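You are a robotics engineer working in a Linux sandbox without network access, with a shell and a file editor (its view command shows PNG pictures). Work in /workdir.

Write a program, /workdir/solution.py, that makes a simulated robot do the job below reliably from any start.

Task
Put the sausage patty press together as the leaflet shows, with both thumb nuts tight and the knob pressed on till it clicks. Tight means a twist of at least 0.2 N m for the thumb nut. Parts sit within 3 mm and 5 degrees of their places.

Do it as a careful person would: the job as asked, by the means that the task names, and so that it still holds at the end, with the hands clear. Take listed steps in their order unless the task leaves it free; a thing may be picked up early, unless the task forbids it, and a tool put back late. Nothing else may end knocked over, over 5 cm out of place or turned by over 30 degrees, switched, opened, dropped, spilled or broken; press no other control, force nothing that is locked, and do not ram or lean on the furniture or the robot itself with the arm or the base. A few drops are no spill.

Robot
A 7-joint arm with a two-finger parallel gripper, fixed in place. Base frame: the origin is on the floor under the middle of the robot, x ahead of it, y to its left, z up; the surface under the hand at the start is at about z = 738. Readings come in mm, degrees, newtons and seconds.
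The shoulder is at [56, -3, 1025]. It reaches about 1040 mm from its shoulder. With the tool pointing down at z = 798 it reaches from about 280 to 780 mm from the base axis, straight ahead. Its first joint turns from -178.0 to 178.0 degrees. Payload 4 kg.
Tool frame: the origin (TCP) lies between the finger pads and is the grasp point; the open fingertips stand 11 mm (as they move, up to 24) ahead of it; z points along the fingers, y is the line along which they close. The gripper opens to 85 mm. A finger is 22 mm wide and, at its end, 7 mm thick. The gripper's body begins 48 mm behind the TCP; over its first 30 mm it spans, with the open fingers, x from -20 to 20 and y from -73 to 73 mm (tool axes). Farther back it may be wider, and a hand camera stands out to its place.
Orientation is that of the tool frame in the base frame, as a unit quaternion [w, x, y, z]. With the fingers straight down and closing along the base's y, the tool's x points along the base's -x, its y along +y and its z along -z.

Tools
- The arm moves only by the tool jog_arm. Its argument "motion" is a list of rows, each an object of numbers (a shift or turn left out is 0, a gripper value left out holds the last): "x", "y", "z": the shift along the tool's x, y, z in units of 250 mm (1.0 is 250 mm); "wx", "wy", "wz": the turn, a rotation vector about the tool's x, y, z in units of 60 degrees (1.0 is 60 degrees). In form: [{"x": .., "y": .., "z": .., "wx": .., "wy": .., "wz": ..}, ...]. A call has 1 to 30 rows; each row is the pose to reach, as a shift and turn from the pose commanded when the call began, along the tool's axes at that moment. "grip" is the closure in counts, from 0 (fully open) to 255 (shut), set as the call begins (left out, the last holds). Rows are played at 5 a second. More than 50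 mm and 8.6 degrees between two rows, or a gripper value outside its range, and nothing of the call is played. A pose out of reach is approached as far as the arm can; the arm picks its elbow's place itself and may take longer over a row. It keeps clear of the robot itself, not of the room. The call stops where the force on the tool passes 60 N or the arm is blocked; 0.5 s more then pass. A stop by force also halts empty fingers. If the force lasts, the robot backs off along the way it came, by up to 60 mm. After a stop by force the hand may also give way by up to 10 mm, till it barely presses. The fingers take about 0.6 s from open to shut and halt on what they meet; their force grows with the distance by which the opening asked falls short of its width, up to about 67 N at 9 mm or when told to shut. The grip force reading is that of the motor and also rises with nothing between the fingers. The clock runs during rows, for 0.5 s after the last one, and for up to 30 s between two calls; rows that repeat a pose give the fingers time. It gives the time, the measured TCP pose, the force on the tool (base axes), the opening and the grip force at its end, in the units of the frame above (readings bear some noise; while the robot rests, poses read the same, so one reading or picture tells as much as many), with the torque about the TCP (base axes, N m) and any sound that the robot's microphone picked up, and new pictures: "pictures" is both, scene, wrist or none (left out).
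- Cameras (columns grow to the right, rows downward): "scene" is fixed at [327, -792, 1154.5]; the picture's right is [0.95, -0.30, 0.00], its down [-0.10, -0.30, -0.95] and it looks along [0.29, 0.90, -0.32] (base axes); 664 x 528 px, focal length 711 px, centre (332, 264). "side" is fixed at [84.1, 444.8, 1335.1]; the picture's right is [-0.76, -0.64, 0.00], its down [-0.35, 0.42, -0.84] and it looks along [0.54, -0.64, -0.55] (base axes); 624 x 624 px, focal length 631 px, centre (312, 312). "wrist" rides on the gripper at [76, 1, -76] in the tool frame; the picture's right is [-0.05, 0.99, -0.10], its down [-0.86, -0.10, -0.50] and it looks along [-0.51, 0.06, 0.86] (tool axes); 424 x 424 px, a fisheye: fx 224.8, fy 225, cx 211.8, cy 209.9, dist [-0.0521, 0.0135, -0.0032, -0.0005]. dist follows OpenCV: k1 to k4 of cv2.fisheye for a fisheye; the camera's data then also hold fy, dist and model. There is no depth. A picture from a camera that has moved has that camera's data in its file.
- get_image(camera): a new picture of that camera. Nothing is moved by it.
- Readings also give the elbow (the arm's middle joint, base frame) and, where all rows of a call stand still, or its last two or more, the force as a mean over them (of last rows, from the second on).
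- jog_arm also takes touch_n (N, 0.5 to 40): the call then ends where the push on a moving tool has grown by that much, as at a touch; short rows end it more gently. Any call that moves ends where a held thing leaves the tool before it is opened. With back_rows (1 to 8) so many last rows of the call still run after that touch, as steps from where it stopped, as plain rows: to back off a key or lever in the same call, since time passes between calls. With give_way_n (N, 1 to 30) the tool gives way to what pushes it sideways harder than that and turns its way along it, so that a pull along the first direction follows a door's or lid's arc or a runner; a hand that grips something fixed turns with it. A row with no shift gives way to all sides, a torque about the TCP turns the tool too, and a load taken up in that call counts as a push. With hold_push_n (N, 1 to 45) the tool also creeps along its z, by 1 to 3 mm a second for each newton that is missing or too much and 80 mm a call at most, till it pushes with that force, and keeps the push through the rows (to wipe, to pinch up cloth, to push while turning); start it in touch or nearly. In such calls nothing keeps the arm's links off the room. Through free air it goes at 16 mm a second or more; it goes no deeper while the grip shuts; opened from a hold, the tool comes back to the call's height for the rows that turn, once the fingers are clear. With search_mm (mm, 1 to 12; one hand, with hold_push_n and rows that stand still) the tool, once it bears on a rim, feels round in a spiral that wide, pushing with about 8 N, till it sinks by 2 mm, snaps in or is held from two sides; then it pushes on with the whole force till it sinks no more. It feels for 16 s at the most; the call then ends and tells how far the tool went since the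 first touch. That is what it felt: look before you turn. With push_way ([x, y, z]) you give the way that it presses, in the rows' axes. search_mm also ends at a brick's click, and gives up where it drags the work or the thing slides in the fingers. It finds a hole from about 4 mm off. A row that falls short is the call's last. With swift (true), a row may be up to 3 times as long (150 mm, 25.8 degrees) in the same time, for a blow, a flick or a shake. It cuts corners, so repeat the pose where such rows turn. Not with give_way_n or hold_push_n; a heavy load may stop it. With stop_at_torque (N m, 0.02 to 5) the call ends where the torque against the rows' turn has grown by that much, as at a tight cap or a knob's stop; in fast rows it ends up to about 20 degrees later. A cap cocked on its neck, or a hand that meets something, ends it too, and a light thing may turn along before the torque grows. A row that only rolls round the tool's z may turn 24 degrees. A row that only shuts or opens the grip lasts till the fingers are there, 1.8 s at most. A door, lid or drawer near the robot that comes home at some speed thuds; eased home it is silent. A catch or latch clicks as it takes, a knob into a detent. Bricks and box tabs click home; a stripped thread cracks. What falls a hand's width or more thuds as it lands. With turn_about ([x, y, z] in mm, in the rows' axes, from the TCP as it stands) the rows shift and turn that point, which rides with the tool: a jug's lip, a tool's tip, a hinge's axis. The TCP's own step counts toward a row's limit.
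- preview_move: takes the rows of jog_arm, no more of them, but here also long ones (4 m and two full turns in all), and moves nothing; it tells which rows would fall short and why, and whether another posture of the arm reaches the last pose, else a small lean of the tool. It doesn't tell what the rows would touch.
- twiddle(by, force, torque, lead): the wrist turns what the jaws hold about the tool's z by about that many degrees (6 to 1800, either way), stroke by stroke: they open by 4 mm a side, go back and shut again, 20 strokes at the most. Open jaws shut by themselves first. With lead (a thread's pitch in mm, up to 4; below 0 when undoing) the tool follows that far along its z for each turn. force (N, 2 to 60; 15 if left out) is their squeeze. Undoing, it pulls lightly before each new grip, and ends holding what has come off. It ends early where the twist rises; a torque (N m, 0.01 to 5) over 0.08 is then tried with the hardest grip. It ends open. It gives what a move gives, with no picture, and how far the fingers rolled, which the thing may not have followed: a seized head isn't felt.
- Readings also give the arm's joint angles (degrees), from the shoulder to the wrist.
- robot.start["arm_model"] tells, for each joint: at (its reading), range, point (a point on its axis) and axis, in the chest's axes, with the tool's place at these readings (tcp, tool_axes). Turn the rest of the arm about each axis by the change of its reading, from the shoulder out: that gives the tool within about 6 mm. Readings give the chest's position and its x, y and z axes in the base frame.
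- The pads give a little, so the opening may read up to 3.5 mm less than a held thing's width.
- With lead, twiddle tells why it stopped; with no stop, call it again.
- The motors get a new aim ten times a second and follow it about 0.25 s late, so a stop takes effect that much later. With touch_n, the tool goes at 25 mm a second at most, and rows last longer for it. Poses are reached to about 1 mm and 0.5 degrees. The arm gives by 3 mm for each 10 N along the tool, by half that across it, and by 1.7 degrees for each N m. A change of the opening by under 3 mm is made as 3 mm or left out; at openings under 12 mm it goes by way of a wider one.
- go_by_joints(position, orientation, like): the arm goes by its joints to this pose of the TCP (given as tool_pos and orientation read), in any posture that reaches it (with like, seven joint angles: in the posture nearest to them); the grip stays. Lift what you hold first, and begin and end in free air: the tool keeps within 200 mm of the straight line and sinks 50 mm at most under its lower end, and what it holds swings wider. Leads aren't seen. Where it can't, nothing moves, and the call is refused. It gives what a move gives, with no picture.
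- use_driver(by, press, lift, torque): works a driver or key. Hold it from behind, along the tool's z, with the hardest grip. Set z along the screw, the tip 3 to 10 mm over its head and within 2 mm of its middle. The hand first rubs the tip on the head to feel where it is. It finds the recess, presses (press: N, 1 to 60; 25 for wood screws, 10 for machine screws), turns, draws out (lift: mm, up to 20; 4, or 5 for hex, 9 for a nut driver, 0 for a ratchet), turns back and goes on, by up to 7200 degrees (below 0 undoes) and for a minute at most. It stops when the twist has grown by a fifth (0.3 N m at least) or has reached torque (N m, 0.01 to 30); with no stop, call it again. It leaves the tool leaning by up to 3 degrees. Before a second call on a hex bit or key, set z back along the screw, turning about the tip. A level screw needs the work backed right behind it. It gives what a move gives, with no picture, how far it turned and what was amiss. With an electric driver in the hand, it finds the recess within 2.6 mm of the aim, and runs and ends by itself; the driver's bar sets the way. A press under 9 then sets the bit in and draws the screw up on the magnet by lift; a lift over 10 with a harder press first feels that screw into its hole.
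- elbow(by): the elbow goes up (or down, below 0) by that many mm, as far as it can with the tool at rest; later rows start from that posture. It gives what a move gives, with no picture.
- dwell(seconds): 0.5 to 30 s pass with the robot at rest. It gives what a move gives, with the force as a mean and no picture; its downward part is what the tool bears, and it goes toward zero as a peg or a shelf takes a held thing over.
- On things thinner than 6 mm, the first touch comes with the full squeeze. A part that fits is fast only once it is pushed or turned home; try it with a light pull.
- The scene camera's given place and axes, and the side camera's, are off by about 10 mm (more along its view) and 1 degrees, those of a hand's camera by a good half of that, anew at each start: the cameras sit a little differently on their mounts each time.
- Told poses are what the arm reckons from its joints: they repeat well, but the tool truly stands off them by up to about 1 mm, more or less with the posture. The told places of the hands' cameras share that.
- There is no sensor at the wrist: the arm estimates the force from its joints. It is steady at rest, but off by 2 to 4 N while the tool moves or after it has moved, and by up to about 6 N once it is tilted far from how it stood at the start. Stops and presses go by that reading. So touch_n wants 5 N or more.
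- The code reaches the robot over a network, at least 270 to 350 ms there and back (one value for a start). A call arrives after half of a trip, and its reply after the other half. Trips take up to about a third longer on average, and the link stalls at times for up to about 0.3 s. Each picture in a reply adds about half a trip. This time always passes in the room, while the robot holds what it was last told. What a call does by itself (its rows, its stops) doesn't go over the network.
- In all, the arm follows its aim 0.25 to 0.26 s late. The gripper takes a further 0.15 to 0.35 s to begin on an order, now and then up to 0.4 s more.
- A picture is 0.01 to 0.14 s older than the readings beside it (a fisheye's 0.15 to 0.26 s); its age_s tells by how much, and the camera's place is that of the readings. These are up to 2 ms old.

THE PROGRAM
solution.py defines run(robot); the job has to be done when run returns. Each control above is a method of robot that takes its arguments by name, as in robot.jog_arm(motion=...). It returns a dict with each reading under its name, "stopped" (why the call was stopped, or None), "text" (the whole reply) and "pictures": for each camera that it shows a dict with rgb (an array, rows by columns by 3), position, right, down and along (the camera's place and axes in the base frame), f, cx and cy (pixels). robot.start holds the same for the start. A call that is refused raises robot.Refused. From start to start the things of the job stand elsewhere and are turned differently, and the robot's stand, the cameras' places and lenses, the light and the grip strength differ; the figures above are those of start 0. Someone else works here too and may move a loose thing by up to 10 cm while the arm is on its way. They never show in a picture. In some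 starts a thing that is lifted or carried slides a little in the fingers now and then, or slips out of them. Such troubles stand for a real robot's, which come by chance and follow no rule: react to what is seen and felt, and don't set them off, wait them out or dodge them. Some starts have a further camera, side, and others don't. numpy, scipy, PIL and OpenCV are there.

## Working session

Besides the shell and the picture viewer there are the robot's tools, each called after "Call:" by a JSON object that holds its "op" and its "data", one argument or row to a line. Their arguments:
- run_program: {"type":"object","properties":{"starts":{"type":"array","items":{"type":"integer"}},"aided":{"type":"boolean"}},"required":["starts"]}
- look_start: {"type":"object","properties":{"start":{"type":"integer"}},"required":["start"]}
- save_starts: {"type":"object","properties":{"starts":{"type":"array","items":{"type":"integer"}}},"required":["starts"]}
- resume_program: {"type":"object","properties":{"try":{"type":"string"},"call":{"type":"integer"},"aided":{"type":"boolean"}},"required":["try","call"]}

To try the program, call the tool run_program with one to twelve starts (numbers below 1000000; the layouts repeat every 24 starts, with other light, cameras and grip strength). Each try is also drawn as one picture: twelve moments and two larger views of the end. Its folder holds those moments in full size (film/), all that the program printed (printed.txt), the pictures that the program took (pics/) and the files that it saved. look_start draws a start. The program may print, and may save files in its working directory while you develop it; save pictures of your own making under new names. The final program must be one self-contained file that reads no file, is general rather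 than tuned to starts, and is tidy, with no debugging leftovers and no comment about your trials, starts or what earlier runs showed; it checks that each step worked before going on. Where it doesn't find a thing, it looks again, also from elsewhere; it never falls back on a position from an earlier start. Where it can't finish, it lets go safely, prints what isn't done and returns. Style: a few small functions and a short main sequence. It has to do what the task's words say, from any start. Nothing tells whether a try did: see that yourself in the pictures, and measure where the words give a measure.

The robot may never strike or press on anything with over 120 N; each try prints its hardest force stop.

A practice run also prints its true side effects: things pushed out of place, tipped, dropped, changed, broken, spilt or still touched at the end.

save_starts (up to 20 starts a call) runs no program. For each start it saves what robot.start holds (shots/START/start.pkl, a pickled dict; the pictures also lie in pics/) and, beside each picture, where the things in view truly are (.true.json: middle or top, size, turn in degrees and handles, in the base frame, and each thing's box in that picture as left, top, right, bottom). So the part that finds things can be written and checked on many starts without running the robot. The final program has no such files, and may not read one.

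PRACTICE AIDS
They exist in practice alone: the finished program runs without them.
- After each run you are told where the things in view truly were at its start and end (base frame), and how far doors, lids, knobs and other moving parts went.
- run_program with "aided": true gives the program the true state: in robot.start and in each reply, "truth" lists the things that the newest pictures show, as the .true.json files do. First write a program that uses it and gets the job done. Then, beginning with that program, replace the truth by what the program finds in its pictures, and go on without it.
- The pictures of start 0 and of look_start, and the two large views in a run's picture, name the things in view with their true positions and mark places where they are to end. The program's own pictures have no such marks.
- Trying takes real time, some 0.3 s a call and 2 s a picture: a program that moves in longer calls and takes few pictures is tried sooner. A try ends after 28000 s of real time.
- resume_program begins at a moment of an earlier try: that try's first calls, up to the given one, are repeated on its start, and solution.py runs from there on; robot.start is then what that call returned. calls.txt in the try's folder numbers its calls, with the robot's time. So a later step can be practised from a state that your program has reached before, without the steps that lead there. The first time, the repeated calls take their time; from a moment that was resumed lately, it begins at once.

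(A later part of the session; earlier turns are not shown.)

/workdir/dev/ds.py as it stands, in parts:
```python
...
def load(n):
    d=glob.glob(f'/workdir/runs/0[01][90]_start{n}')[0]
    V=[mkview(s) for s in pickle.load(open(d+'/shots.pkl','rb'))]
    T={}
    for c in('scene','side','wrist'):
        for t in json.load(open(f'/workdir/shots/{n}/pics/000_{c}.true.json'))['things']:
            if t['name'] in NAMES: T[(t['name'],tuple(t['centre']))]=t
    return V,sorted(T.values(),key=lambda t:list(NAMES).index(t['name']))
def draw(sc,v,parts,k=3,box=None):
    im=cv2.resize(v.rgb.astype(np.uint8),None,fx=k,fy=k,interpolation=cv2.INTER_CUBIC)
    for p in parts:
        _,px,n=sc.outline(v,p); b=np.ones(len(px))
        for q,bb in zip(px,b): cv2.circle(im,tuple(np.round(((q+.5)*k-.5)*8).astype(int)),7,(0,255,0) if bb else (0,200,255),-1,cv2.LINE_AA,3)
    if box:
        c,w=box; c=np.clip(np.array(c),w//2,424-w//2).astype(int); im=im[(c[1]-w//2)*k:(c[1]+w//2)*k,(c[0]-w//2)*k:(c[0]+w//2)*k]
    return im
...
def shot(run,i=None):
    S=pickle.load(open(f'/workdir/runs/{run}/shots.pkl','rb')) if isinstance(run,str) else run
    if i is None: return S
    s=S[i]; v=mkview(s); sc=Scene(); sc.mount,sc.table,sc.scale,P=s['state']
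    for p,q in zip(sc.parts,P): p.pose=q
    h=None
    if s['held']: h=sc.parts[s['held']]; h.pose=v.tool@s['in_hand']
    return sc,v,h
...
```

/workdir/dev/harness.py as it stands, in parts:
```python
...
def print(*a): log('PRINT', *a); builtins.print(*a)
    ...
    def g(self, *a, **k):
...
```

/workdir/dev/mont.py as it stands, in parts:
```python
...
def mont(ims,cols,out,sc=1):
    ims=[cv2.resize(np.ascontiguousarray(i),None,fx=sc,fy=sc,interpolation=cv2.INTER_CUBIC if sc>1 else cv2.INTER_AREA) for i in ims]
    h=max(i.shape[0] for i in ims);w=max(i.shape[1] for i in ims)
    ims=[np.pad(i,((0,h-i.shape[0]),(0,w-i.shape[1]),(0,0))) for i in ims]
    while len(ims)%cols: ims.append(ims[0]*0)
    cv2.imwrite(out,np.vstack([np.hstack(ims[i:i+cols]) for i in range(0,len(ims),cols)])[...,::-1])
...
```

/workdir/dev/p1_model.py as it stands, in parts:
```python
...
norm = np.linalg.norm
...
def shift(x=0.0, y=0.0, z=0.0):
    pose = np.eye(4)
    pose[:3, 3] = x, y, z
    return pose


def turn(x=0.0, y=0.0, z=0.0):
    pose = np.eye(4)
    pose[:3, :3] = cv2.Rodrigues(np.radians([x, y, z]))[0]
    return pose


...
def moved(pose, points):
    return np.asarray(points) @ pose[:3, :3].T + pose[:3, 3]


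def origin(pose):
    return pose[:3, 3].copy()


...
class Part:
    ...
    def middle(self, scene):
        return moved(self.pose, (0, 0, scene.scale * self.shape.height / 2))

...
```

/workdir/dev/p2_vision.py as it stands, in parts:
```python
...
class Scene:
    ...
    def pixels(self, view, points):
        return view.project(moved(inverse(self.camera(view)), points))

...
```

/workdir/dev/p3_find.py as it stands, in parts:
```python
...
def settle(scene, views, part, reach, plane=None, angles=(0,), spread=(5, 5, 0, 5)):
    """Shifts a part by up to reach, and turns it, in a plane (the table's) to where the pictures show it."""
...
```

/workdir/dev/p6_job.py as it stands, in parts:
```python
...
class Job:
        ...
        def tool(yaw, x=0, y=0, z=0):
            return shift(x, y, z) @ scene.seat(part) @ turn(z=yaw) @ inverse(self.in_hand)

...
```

```bash
cd /workdir/dev; cat harness.py exp_flip.py ds.py lg.sh rep.py mont.py
```

```text
# ======== dev harness
import builtins, pickle, time, traceback, functools
np.set_printoptions(precision=1, suppress=True, linewidth=200)
_S = dict(shots=[], depth=0, job=None, truth={}, ncall=0, tag='')
_N = {'base': 'press base', 'knob': 'press knob', 'first thumb nut': 'thumb nut', 'second thumb nut': 'thumb nut'}
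def log(*a):
    with open('log.txt', 'a') as f: builtins.print(' ' * _S['depth'], *a, file=f)
def print(*a): log('PRINT', *a); builtins.print(*a)
def _err(part):
    L = [t for t in (_S['shots'][-1]['truth'] or []) if t['name'] == _N.get(part.name, part.name)]
    if not L or part.pose is None: return ''
    c = moved(part.pose, (0, 0, part.shape.height * _S['job'].scene.scale / 2)); t = min(L, key=lambda t: norm(c - t['centre']))
    return f"err {c - t['centre']} tilt {np.degrees(np.arccos(np.clip(part.pose[2, 2], -1, 1))):.1f}/{t['tilt']}" + ('' if part.shape.round else f" yaw {wrap(heading(part.pose[:, 0]) - t['yaw'], 180):.1f}")
def _wrap(cls, name):
    f = getattr(cls, name)
    @functools.wraps(f)
    def g(self, *a, **k):
        _S['job'] = self; old = _S['tag']; _S['tag'] = name
        log(f'> {name}', *[x.name for x in a if isinstance(x, Part)], 'call', _S['ncall']); _S['depth'] += 1
        try: return f(self, *a, **k)
        finally:
            _S['depth'] -= 1; _S['tag'] = old
            if name in ('survey', 'put_on', 'tighten'):
                sc = self.scene; pickle.dump((sc.mount, sc.table, sc.scale, getattr(sc, 'free', None), [(p.pose, p.seated) for p in sc.parts]), open(f"state{_S['ncall']}.pkl", 'wb'))
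                if name == 'survey': log('table', sc.table, 'scale', sc.scale, twist(sc.mount), [origin(p.pose)[:2] for p in sc.others()])
    setattr(cls, name, g)
for _n in 'survey search pick set_down insert let_go put_on tighten press draw_nearer inspect'.split():
    if hasattr(Job, _n): _wrap(Job, _n)
_settle, _identify = settle, identify
def settle(scene, views, part, *a, **k):
    if _S.get('quiet'): return _settle(scene, views, part, *a, **k)
    p0 = part.pose; s0 = scene.support(views, part)[0]; e0 = _err(part); s = _settle(scene, views, part, *a, **k)
    log(f"settle {part.name} v{len(_S['shots']) - 1} {s0:.2f}->{s:.2f} d(tool) {views[0].tool[:3, :3].T @ (part.pose - p0)[:3, 3]} rot {norm(twist(inverse(p0) @ part.pose)[3:]):.1f}", _err(part), '| was ' + e0 if len(a) > 1 else '')
    return s
_sightings = sightings
def sightings(scene, views, part, *a, **k):
    _S['quiet'] = 1; t = time.time(); r = _sightings(scene, views, part, *a, **k); _S['quiet'] = 0; out = []
    for rating, m, part.pose in sorted(r, key=lambda x: -x[0])[:4 if len(a) > 2 else 2]:
        out.append(f'{rating:.2f}({scene.support(best_views(scene, views, part), part)[0]:.2f}) {m.round().astype(int)} t{np.degrees(np.arccos(np.clip(part.pose[2, 2], -1, 1))):.0f};')
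    part.pose = None
    log(f"sight {part.name} v{len(_S['shots']) - 1} {time.time() - t:.0f}s", *out, 'TRUE', [(t['centre'], t['tilt']) for t in (_S['shots'][-1]['truth'] or []) if t['name'] == _N.get(part.name, part.name)]); return r
class _Robot:
    def __init__(s, r): s.r = r; s.start = r.start; s.Refused = r.Refused
    def __getattr__(s, n):
        def f(**k):
            r = getattr(s.r, n)(**k); _S['ncall'] += 1
            if n == 'get_image':
                j = _S['job']; a = j.arm; sc = j.scene; pic = dict(r['pictures'][k['camera']])
                pic.update(tag=_S['tag'], p=origin(a.pose), R=a.pose[:3, :3].copy(), truth=r.get('truth'), gap=a.opening, state=(sc.mount, sc.table, sc.scale, [p.pose for p in sc.parts]), held=j.held and sc.parts.index(j.held), in_hand=j.in_hand)
                _S['shots'].append(pic)
            elif r['stopped'] or r.get('heard') or n == 'twiddle' or any('reach' in x for x in r) or set(k) & {'hold_push_n', 'stop_at_torque'} or k.get('grip') == 255:
                log(f"#{_S['ncall']} {n} t {r['clock']:.0f}", {a: b for a, b in k.items() if a != 'motion'}, r['tool_pos'], 'F', r['ft_force'], 'T', r['wrist_torque'], 'gap', r['finger_gap'], 'j', np.array(r['joint angles'])[[2, 5, 6]], str(r['stopped']).split(';')[0][:60], r.get('heard') or '', r.get('fingers rolled') or '', 'UNREACHED' * any('reach' in x for x in r))
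            return r
        return f
_run = run
def run(robot):
    t = time.time()
    try: _run(_Robot(robot))
    except Exception: print(traceback.format_exc()[-700:])
    finally:
        log('END real %.0f' % (time.time() - t), 'sim', _S['job'].arm.reply['clock']); pickle.dump(_S['shots'], open('shots.pkl', 'wb'))


def run(robot):
    """dev: turn parts upside down / on the side on purpose, then recover"""
    job = Job(robot); job.survey(); sc = job.scene
    n = int(__import__('os').getcwd().split('start')[-1])
    for i in [(1, 3), (2, 7), (5,)][n % 3]:
        part = sc.parts[i]; job.pick(part)
        real = globals()['most_upright']; old = part.shape.tilts
        job.arm.move(shift(z=-200) @ job.arm.aim, step=6, touch_n=8); job.release()
        for goal in (90, 180)[:1 if i == 3 else 2]:
            goal = 102 if i == 3 else goal
            room = Room(sc, part, sc.scale * part.width + 16); pp = plan_pick
            T = [t for t in grasps(sc, part, 58 if i == 3 else 45) if goal < 180 or t[:3, 0] @ part.pose[:3, 2] > 0]
            globals()['plan_pick'] = lambda *a: room.best(T); job.pick(part); globals()['plan_pick'] = pp
            globals()['most_upright'] = lambda *a: goal; job.set_down(); globals()['most_upright'] = real
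        if i == 2: part.shape.tilts = (0, 90, 180)
        for _ in range(4):
            job.search(part)
            if part.upright(): break
            job.pick(part); job.set_down()
import glob,pickle,json,sys,time
sys.path.insert(0,'/workdir/dev')
from mont import mont
for f in sorted(glob.glob('/workdir/dev/p[0-9]_*.py')): exec(compile(open(f).read(),f,'exec'))
np.set_printoptions(precision=2,suppress=True,linewidth=170)
NAMES={'press base':'BASE','grooved disc':'DISC','patty ring':'RING','plunger':'PLUNGER','cross bar':'BAR','thumb nut':'NUT','press knob':'KNOB'}
def mkview(s):
    T=shift(*s['p']); T[:3,:3]=s['R']; v=View(s,T,s['gap']); v.tag=s['tag']; v.truth=s['truth']; return v
def load(n):
    d=glob.glob(f'/workdir/runs/0[01][90]_start{n}')[0]
    V=[mkview(s) for s in pickle.load(open(d+'/shots.pkl','rb'))]
    T={}
    for c in('scene','side','wrist'):
        for t in json.load(open(f'/workdir/shots/{n}/pics/000_{c}.true.json'))['things']:
            if t['name'] in NAMES: T[(t['name'],tuple(t['centre']))]=t
    return V,sorted(T.values(),key=lambda t:list(NAMES).index(t['name']))
def draw(sc,v,parts,k=3,box=None):
    im=cv2.resize(v.rgb.astype(np.uint8),None,fx=k,fy=k,interpolation=cv2.INTER_CUBIC)
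    for p in parts:
        _,px,n=sc.outline(v,p); b=np.ones(len(px))
        for q,bb in zip(px,b): cv2.circle(im,tuple(np.round(((q+.5)*k-.5)*8).astype(int)),7,(0,255,0) if bb else (0,200,255),-1,cv2.LINE_AA,3)
    if box:
        c,w=box; c=np.clip(np.array(c),w//2,424-w//2).astype(int); im=im[(c[1]-w//2)*k:(c[1]+w//2)*k,(c[0]-w//2)*k:(c[0]+w//2)*k]
    return im
def init(T):
    sc=Scene(); sc.table=T[0]['foot_top_z'][0]; sc.scale=T[0]['size'][0]/170
    for t,p in zip(T,sc.parts):
        p.pose=shift(*t['centre'][:2],sc.table)@turn(z=t['yaw'])
    return sc
def shot(run,i=None):
    S=pickle.load(open(f'/workdir/runs/{run}/shots.pkl','rb')) if isinstance(run,str) else run
    if i is None: return S
    s=S[i]; v=mkview(s); sc=Scene(); sc.mount,sc.table,sc.scale,P=s['state']
    for p,q in zip(sc.parts,P): p.pose=q
    h=None
    if s['held']: h=sc.parts[s['held']]; h.pose=v.tool@s['in_hand']
    return sc,v,h
def show(run,idx,cols=4,k=1):
    S=shot(run); ims=[]
    for i in idx:
        sc,v,h=shot(S,i); im=draw(sc,v,sc.others(),2); cv2.putText(im,f'{i} {v.tag}',(4,24),0,.9,(0,255,0),2); ims.append(im)
    mont(ims,cols,'/workdir/dev/a.png',k/2)
#!/bin/bash
# lg.sh run pattern
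for d in /workdir/runs/$1*; do echo "== $(basename $d)"; grep -E "$2" $d/log.txt | sed 's/stopped in row//; s/the force on the tool changed.*/TOUCH/; s/  */ /g; s/\.0\b//g; s/\b0\././g; s/ thumb//; s/grooved //; s/patty //; s/cross //' | cut -c1-${3:-200}; done
def rep(f,a,b):
    s=open('/workdir/dev/'+f).read(); assert s.count(a)==1,(f,s.count(a),a[:60]); open('/workdir/dev/'+f,'w').write(s.replace(a,b))
def between(f,a,b,t):
    s=open('/workdir/dev/'+f).read(); i=s.index(a); j=s.index(b,i+1) if b else len(s); open('/workdir/dev/'+f,'w').write(s[:i]+t+s[j:])
import sys,pickle,cv2,numpy as np
def mont(ims,cols,out,sc=1):
    ims=[cv2.resize(np.ascontiguousarray(i),None,fx=sc,fy=sc,interpolation=cv2.INTER_CUBIC if sc>1 else cv2.INTER_AREA) for i in ims]
    h=max(i.shape[0] for i in ims);w=max(i.shape[1] for i in ims)
    ims=[np.pad(i,((0,h-i.shape[0]),(0,w-i.shape[1]),(0,0))) for i in ims]
    while len(ims)%cols: ims.append(ims[0]*0)
    cv2.imwrite(out,np.vstack([np.hstack(ims[i:i+cols]) for i in range(0,len(ims),cols)])[...,::-1])
if __name__=='__main__':
    S=pickle.load(open(sys.argv[1]+'/shots.pkl','rb'))
    idx=eval(sys.argv[2]) if len(sys.argv)>2 else range(len(S))
    ims=[]
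    for i in idx:
        im=S[i]['rgb'].copy(); cv2.putText(im,f"{i} {S[i]['tag']}",(2,12),0,.4,(0,255,0),1); ims.append(im)
    mont(ims,int(sys.argv[3]) if len(sys.argv)>3 else 4,'dev/a.png',float(sys.argv[4]) if len(sys.argv)>4 else 1)
```

```bash
cd /workdir/dev; cat > t8.py <<'E'
from ds import *
def crops(run,idx,name,w=70,k=4,pick=None):
    S=shot(run); ims=[]
    for i in idx:
        sc,v,h=shot(S,i)
        L=[t for t in v.truth if t['name']==name]
        if pick is not None: L=sorted(L,key=lambda t:-t['tilt'] if pick=='tilt' else norm(np.array(t['centre'])-origin(v.tool)))
        t=L[0]; c=sc.pixels(v,np.array(t['centre'],float))
        im=draw(sc,v,[],k,(c,w)).copy(); cv2.putText(im,f"{i} t{t['tilt']}",(2,14),0,.5,(0,255,0),1); ims.append(im)
    print(run,t)
    return ims
if __name__=='__main__':
    ims=crops('014_start2',range(17,21),'thumb nut',pick='tilt')+crops('014_start8',range(16,20),'thumb nut',pick='tilt')+crops('014_start8',range(24,28),'thumb nut',pick='near')
    mont(ims,4,'a.png')
E
python3 t8.py; ls ../runs
```

```text
014_start2 {'name': 'thumb nut', 'centre': [462.0, 154.0, 750.0], 'size': [29.0, 29.0, 15.0], 'yaw': 147.0, 'tilt': 180, 'foot_top_z': [742.0, 758.0]}
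014_start8 {'name': 'thumb nut', 'centre': [495.0, 110.0, 761.0], 'size': [28.0, 28.0, 15.0], 'yaw': -156.0, 'tilt': 90, 'foot_top_z': [742.0, 781.0]}
002_start1
004_start0
005_start0
006_start0
007_start0
008_start0
009_start0
009_start1
009_start10
009_start11
009_start2
009_start3
009_start4
009_start5
009_start6
009_start7
009_start8
009_start9
010_start12
010_start13
010_start14
010_start15
010_start16
010_start17
010_start18
010_start19
010_start20
010_start21
010_start22
010_start23
011_start1
012_start0
012_start2
012_start4
013_start0
013_start1
013_start2
013_start4
014_start13
014_start2
014_start3
014_start6
014_start7
014_start8Traceback (most recent call last):
  File "/workdir/dev/t8.py", line 13, in <module>
    ims=crops('014_start2',range(17,21),'thumb nut',pick='tilt')+crops('014_start8',range(16,20),'thumb nut',pick='tilt')+crops('014_start8',range(24,28),'thumb nut',pick='near')
                                                                                                                          ~~~~~^^^^^^^^^^^^^^^^^^^^^^^^^^^^^^^^^^^^^^^^^^^^^^^^^^^
  File "/workdir/dev/t8.py", line 8, in crops
    t=L[0]; c=sc.pixels(v,np.array(t['centre'],float))
      ~^^^
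IndexError: list index out of range
```

View /workdir/dev/a.png

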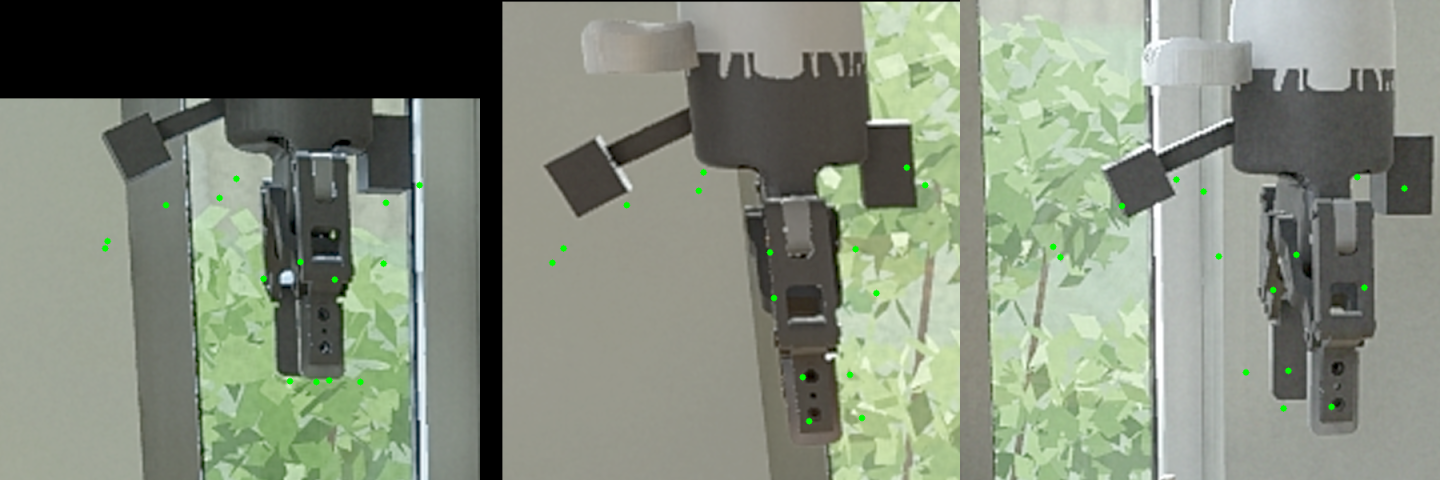

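```bash
cd /workdir/dev; sed -i "s/        t=L\[0\]; c=/        t=L[0] if L else t; c=/" t8.py; sed -i "s/range(24,28)/range(23,27)/" t8.py; python3 t8.py; ./lg.sh 014_start8 'sight nut|sight first|> ' 260
```

```text
014_start2 {'name': 'thumb nut', 'centre': [462.0, 154.0, 750.0], 'size': [29.0, 29.0, 15.0], 'yaw': 147.0, 'tilt': 180, 'foot_top_z': [742.0, 758.0]}
014_start8 {'name': 'thumb nut', 'centre': [495.0, 110.0, 761.0], 'size': [28.0, 28.0, 15.0], 'yaw': -156.0, 'tilt': 90, 'foot_top_z': [742.0, 781.0]}
== 014_start8
 > survey call 0
 sight first nut v8 1s 1.94(.85) [497 189 755] t0; 1.48(.57) [569 456 755] t0; TRUE [([497, 190, 755], 0), ([568, 457, 755], 0)]
 > pick first nut call 29
 > pick first nut call 43
 > set_down call 53
 > pick first nut call 59
 > search first nut call 63
 sight first nut v15 1s 1.33(.48) [494 111 761] t90; 1.32(.50) [497 105 755] t0; 1.24(.42) [496 106 755] t180; TRUE [([495, 110, 761], 90), ([568, 457, 755], 0)]
 sight first nut v19 1s 1.34(.51) [495 109 761] t90; 1.33(.43) [496 106 755] t0; TRUE [([495, 110, 761], 90), ([568, 457, 755], 0)]
 > set_down call 94
 > search first nut call 100
 sight first nut v23 1s 1.96(.87) [508 115 755] t0; 1.81(.72) [508 115 755] t180; 1.25(.40) [507 111 761] t90; 1.05(.43) [536 19 761] t90; TRUE []
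 sight first nut v27 1s 1.91(.82) [508 115 755] t0; 1.79(.70) [508 115 755] t180; 1.24(.45) [511 115 761] t90; TRUE []Traceback (most recent call last):
  File "/workdir/dev/t8.py", line 13, in <module>
    ims=crops('014_start2',range(17,21),'thumb nut',pick='tilt')+crops('014_start8',range(16,20),'thumb nut',pick='tilt')+crops('014_start8',range(23,27),'thumb nut',pick='near')
                                                                                                                          ~~~~~^^^^^^^^^^^^^^^^^^^^^^^^^^^^^^^^^^^^^^^^^^^^^^^^^^^
  File "/workdir/dev/t8.py", line 8, in crops
    t=L[0] if L else t; c=sc.pixels(v,np.array(t['centre'],float))
                     ^
UnboundLocalError: cannot access local variable 't' where it is not associated with a value
```

View /workdir/dev/a.png

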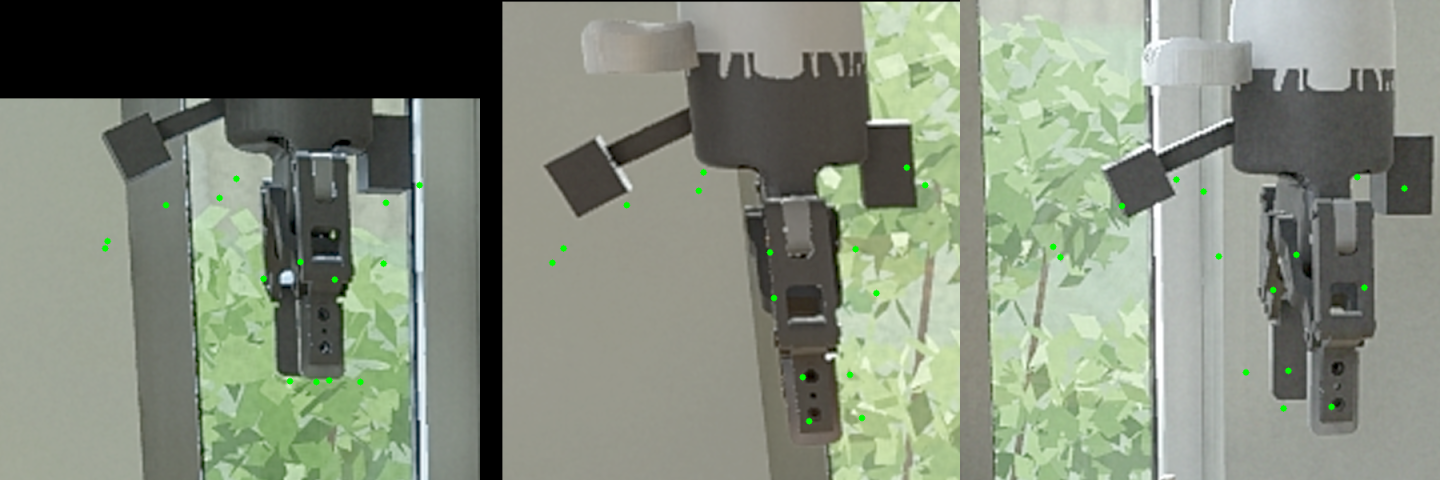

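```bash
cd /workdir/dev; cat > t8.py <<'E'
from ds import *
def crops(run,idx,c,w=60,k=5,part=None,pose=None):
    S=shot(run); ims=[]
    for i in idx:
        sc,v,h=shot(S,i); P=[]
        if part: P=[sc.parts[part]]; P[0].pose=pose
        im=draw(sc,v,P,k,(sc.pixels(v,np.array(c,float)),w)).copy(); cv2.putText(im,f"{i}",(2,14),0,.5,(0,255,0),1); ims.append(im)
    return ims
if __name__=='__main__':
    ims=crops('014_start2',range(17,21),(462,154,750))+crops('014_start8',range(16,20),(495,110,761))+crops('014_start8',range(24,28),(508,115,755))
    mont(ims,4,'a.png')
E
python3 t8.py && echo ok
```

```text
ok
```

View /workdir/dev/a.png

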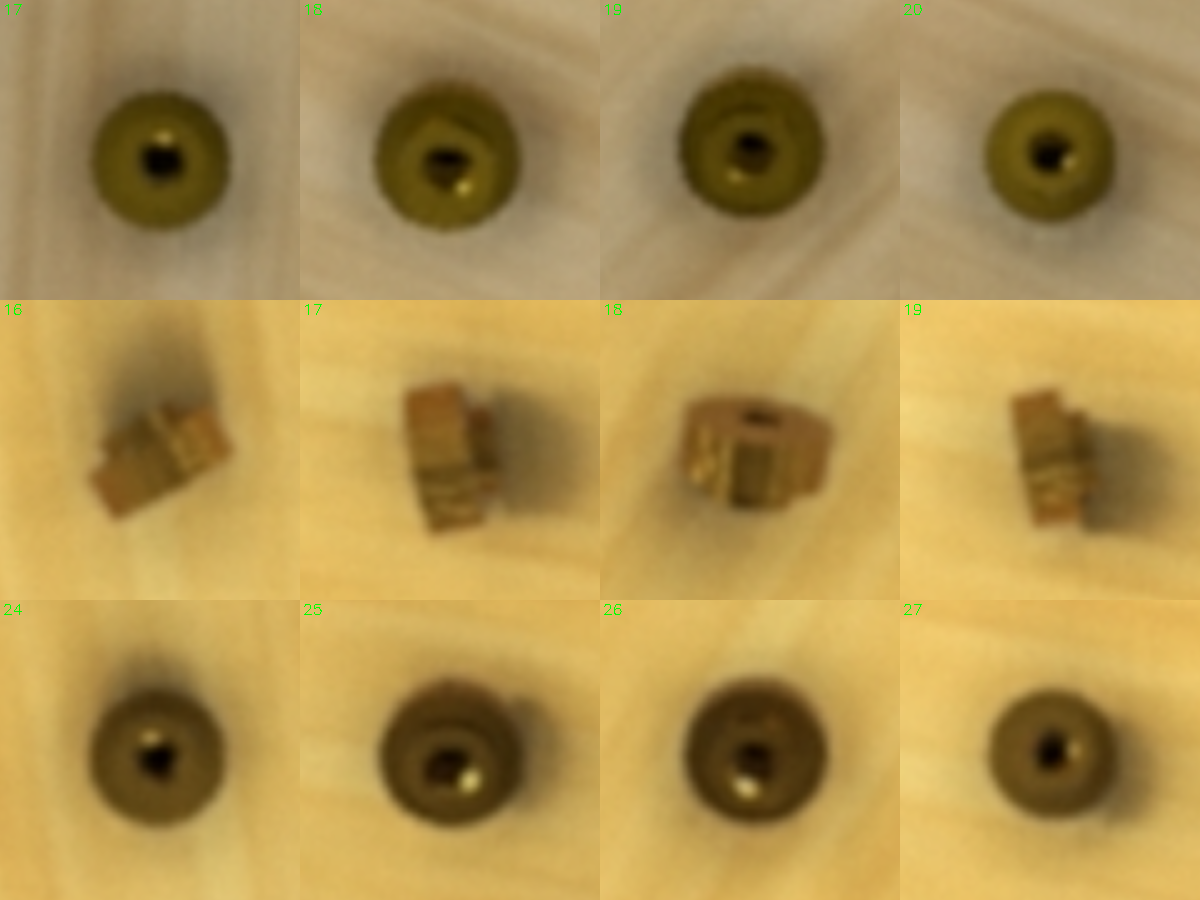

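```bash
cd /workdir/dev; cat > t9.py <<'E'
from ds import *
import os
G=[]
for run in sorted(os.listdir('../runs')):
    if run[:3] not in('012','013','014'): continue
    S=shot(run)
    for i,s in enumerate(S):
        if s['tag']=='pick' and s['gap']<70:
            sc,v,h=shot(S,i); tip=moved(v.tool,(0,0,15))
            k=min(range(1,8),key=lambda k:norm(sc.parts[k].middle(sc)-tip) if sc.parts[k].pose is not None else 999)
            t=min(v.truth or [dict(centre=[0,0,0],tilt=None,name='')],key=lambda t:norm(t['centre']-tip))
            G.append((run,i,k,t['tilt'],round(np.degrees(np.arccos(np.clip(sc.parts[k].pose[2,2],-1,1)))),round(np.degrees(np.arcsin(v.tool[2,0])))))
            if k in(1,2,5,6): print(G[-1],t['name'])
pickle.dump(G,open('grips.pkl','wb'))
E
python3 t9.py; tail -5 ../runs/014_start8/printed.txt | cut -c1-600; ls ../runs/014_start8
```

```text
('012_start0', 10, 1, 0, 0, 0) grooved disc
('012_start0', 14, 2, 0, 0, 0) patty ring
('012_start2', 10, 1, 0, 0, 22) grooved disc
('012_start2', 14, 2, 0, 0, 0) patty ring
('012_start4', 10, 1, 0, 0, 0) grooved disc
('012_start4', 14, 2, 0, 0, 0) patty ring
('013_start0', 10, 1, 0, 0, 0) grooved disc
('013_start0', 14, 2, 0, 0, 0) patty ring
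('013_start0', 18, 2, 0, 0, 0) patty ring
('013_start0', 30, 5, 0, 0, 0) thumb nut
('013_start0', 34, 5, 180, 0, 0) thumb nut
('013_start0', 45, 5, 180, 0, 0) thumb nut
('013_start0', 55, 6, 0, 0, 0) thumb nut
('013_start1', 18, 1, 0, 0, 0) grooved disc
('013_start1', 26, 2, 0, 0, 0) patty ring
('013_start1', 38, 5, 0, 0, 0) thumb nut
('013_start1', 43, 6, 0, 0, 0) thumb nut
('013_start2', 10, 1, 0, 0, 22) grooved disc
('013_start2', 15, 2, 0, 0, 0) patty ring
('013_start2', 27, 5, 0, 0, 0) thumb nut
('013_start2', 32, 6, 0, 0, 0) thumb nut
('013_start4', 10, 1, 0, 0, 0) grooved disc
('013_start4', 14, 2, 0, 0, 0) patty ring
('013_start4', 30, 5, 0, 0, 0) thumb nut
('013_start4', 35, 6, 0, 0, 0) thumb nut
('014_start13', 10, 2, 0, 0, 0) patty ring
('014_start13', 12, 2, 0, 0, 45) patty ring
('014_start13', 14, 2, 90, 90, 45) patty ring
('014_start2', 10, 5, 0, 0, 0) thumb nut
('014_start2', 12, 5, 0, 0, 45) thumb nut
('014_start2', 14, 5, 90, 90, 45) thumb nut
('014_start3', 10, 1, 0, 0, 0) grooved disc
('014_start3', 12, 1, 0, 0, 45) grooved disc
('014_start3', 14, 1, 90, 90, 45) grooved disc
('014_start3', 22, 1, 180, 180, -33) grooved disc
('014_start3', 30, 1, 90, 90, 0) grooved disc
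('014_start3', 38, 1, 90, 90, -33) grooved disc
('014_start6', 10, 1, 0, 0, 8) grooved disc
('014_start6', 12, 1, 0, 0, 45) grooved disc
('014_start7', 10, 2, 0, 0, 0) patty ring
('014_start7', 12, 2, 0, 0, 45) patty ring
('014_start7', 14, 2, 90, 90, 45) patty ring
('014_start8', 10, 5, 0, 0, 0) thumb nut
('014_start8', 12, 5, 0, 0, 45) thumb nut
('014_start8', 21, 5, 90, 90, 45) thumb nut
calls.txt
film
film.png
log.txt
pics
printed.txt
shots.pkl
solution.py
state29.pkl
```

```bash
cd /workdir/dev; cat > t10.py <<'E'
from ds import *
def gcrop(run,i,w=100,k=3):
    sc,v,h=shot(run,i); c=sc.pixels(v,moved(v.tool,(0,0,16)))
    im=draw(sc,v,[],k,(c,w)).copy(); cv2.putText(im,f"{run} {i}",(2,14),0,.5,(0,255,0),1); return im
ims=[gcrop(*a) for a in [('013_start0',30),('013_start0',34),('013_start1',38),('013_start4',30)]]
ims+=[gcrop(*a,150,2) for a in [('013_start0',10),('013_start1',18),('014_start3',10),('014_start3',22),('013_start0',14),('013_start1',26),('014_start7',10),('014_start13',10)]]
mont(ims,4,'a.png')
E
python3 t10.py && echo ok
```

```text
ok
```

View /workdir/dev/a.png

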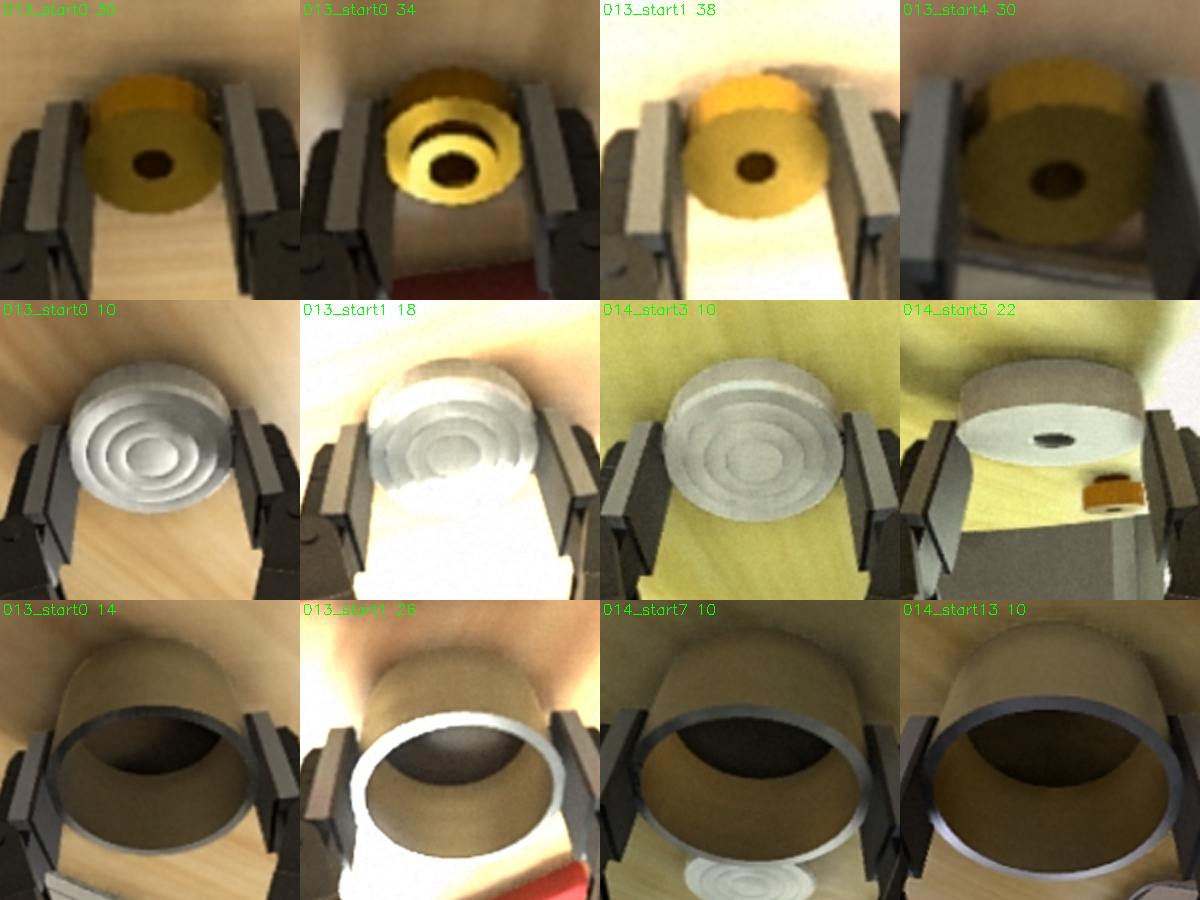

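```bash
cd /workdir/dev; cat > t11.py <<'E'
from ds import *
G=pickle.load(open('grips.pkl','rb')); C={}
def both(run,i,k,shape=None):
    if run not in C: C[run]=shot(run)
    sc,v,h=shot(C[run],i); p=sc.parts[k]
    if shape: p.shape=shape
    P=p.pose; out=[]
    for q in (P,P@shift(z=sc.scale*p.shape.height)@turn(x=180)):
        p.pose=q; s=settle(sc,[v],p,3); out.append((s,draw(sc,v,[p],3,(sc.pixels(v,p.middle(sc)),100))))
    return out
if __name__=='__main__':
    ims=[]
    for run,i,k,t,b,pitch in sorted(G,key=lambda g:min(g[2],5) if g[2]<7 else 7):
        if k in(1,5,6,7):
            o=both(run,i,k); print(run,i,k,'true',t,'belief',b,'pitch',pitch,'%.2f %.2f'%(o[0][0],o[1][0]))
            if (run,i) in[('013_start0',30),('013_start0',34),('013_start4',30),('014_start8',21),('014_start2',14),('013_start0',45)]: ims+=[o[0][1],o[1][1]]
    mont(ims,4,'a.png')
E
python3 t11.py
```

```text
012_start0 10 1 true 0 belief 0 pitch 0 0.80 0.66
012_start2 10 1 true 0 belief 0 pitch 22 0.73 0.55
012_start4 10 1 true 0 belief 0 pitch 0 0.77 0.62
013_start0 10 1 true 0 belief 0 pitch 0 0.77 0.64
013_start1 18 1 true 0 belief 0 pitch 0 0.53 0.47
013_start2 10 1 true 0 belief 0 pitch 22 0.72 0.56
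013_start4 10 1 true 0 belief 0 pitch 0 0.79 0.66
014_start3 10 1 true 0 belief 0 pitch 0 0.82 0.69
014_start3 12 1 true 0 belief 0 pitch 45 0.73 0.54
014_start3 14 1 true 90 belief 90 pitch 45 0.79 0.77
014_start3 22 1 true 180 belief 180 pitch -33 0.81 0.81
014_start3 30 1 true 90 belief 90 pitch 0 0.82 0.71
014_start3 38 1 true 90 belief 90 pitch -33 0.77 0.62
014_start6 10 1 true 0 belief 0 pitch 8 0.74 0.60
014_start6 12 1 true 0 belief 0 pitch 45 0.74 0.59
013_start0 30 5 true 0 belief 0 pitch 0 0.74 0.38
013_start0 34 5 true 180 belief 0 pitch 0 0.62 0.78
013_start0 45 5 true 180 belief 0 pitch 0 0.49 0.65
013_start0 55 6 true 0 belief 0 pitch 0 0.73 0.39
013_start1 38 5 true 0 belief 0 pitch 0 0.74 0.39
013_start1 43 6 true 0 belief 0 pitch 0 0.56 0.37
013_start2 27 5 true 0 belief 0 pitch 0 0.76 0.33
013_start2 32 6 true 0 belief 0 pitch 0 0.75 0.41
013_start4 30 5 true 0 belief 0 pitch 0 0.71 0.23
013_start4 35 6 true 0 belief 0 pitch 0 0.75 0.29
014_start2 10 5 true 0 belief 0 pitch 0 0.76 0.34
014_start2 12 5 true 0 belief 0 pitch 45 0.78 0.43
014_start2 14 5 true 90 belief 90 pitch 45 0.57 0.15
014_start8 10 5 true 0 belief 0 pitch 0 0.65 0.32
014_start8 12 5 true 0 belief 0 pitch 45 0.69 0.39
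014_start8 21 5 true 90 belief 90 pitch 45 0.57 0.27
013_start0 60 7 true 0 belief 0 pitch 0 0.78 0.24
013_start1 49 7 true 0 belief 0 pitch 0 0.81 0.24
013_start2 37 7 true 1 belief 0 pitch 0 0.68 0.22
013_start4 40 7 true 0 belief 0 pitch 0 0.78 0.29
013_start4 71 7 true 180 belief 0 pitch 0 0.38 0.39
014_start13 22 7 true None belief 0 pitch 8 0.76 0.15
014_start13 24 7 true None belief 0 pitch 45 0.79 0.17
014_start13 26 7 true None belief 90 pitch 45 0.75 0.36
014_start13 34 7 true None belief 180 pitch -33 0.68 0.31
014_start13 42 7 true None belief 90 pitch -33 0.76 0.17
014_start7 30 7 true 0 belief 0 pitch 0 0.77 0.24
014_start7 32 7 true 0 belief 0 pitch 45 0.82 0.20
014_start7 34 7 true 90 belief 90 pitch 45 0.80 0.38
014_start7 42 7 true 180 belief 180 pitch -33 0.64 0.24
014_start7 50 7 true 90 belief 90 pitch 0 0.64 0.20
014_start7 58 7 true 65 belief 64 pitch 15 0.66 0.42
```

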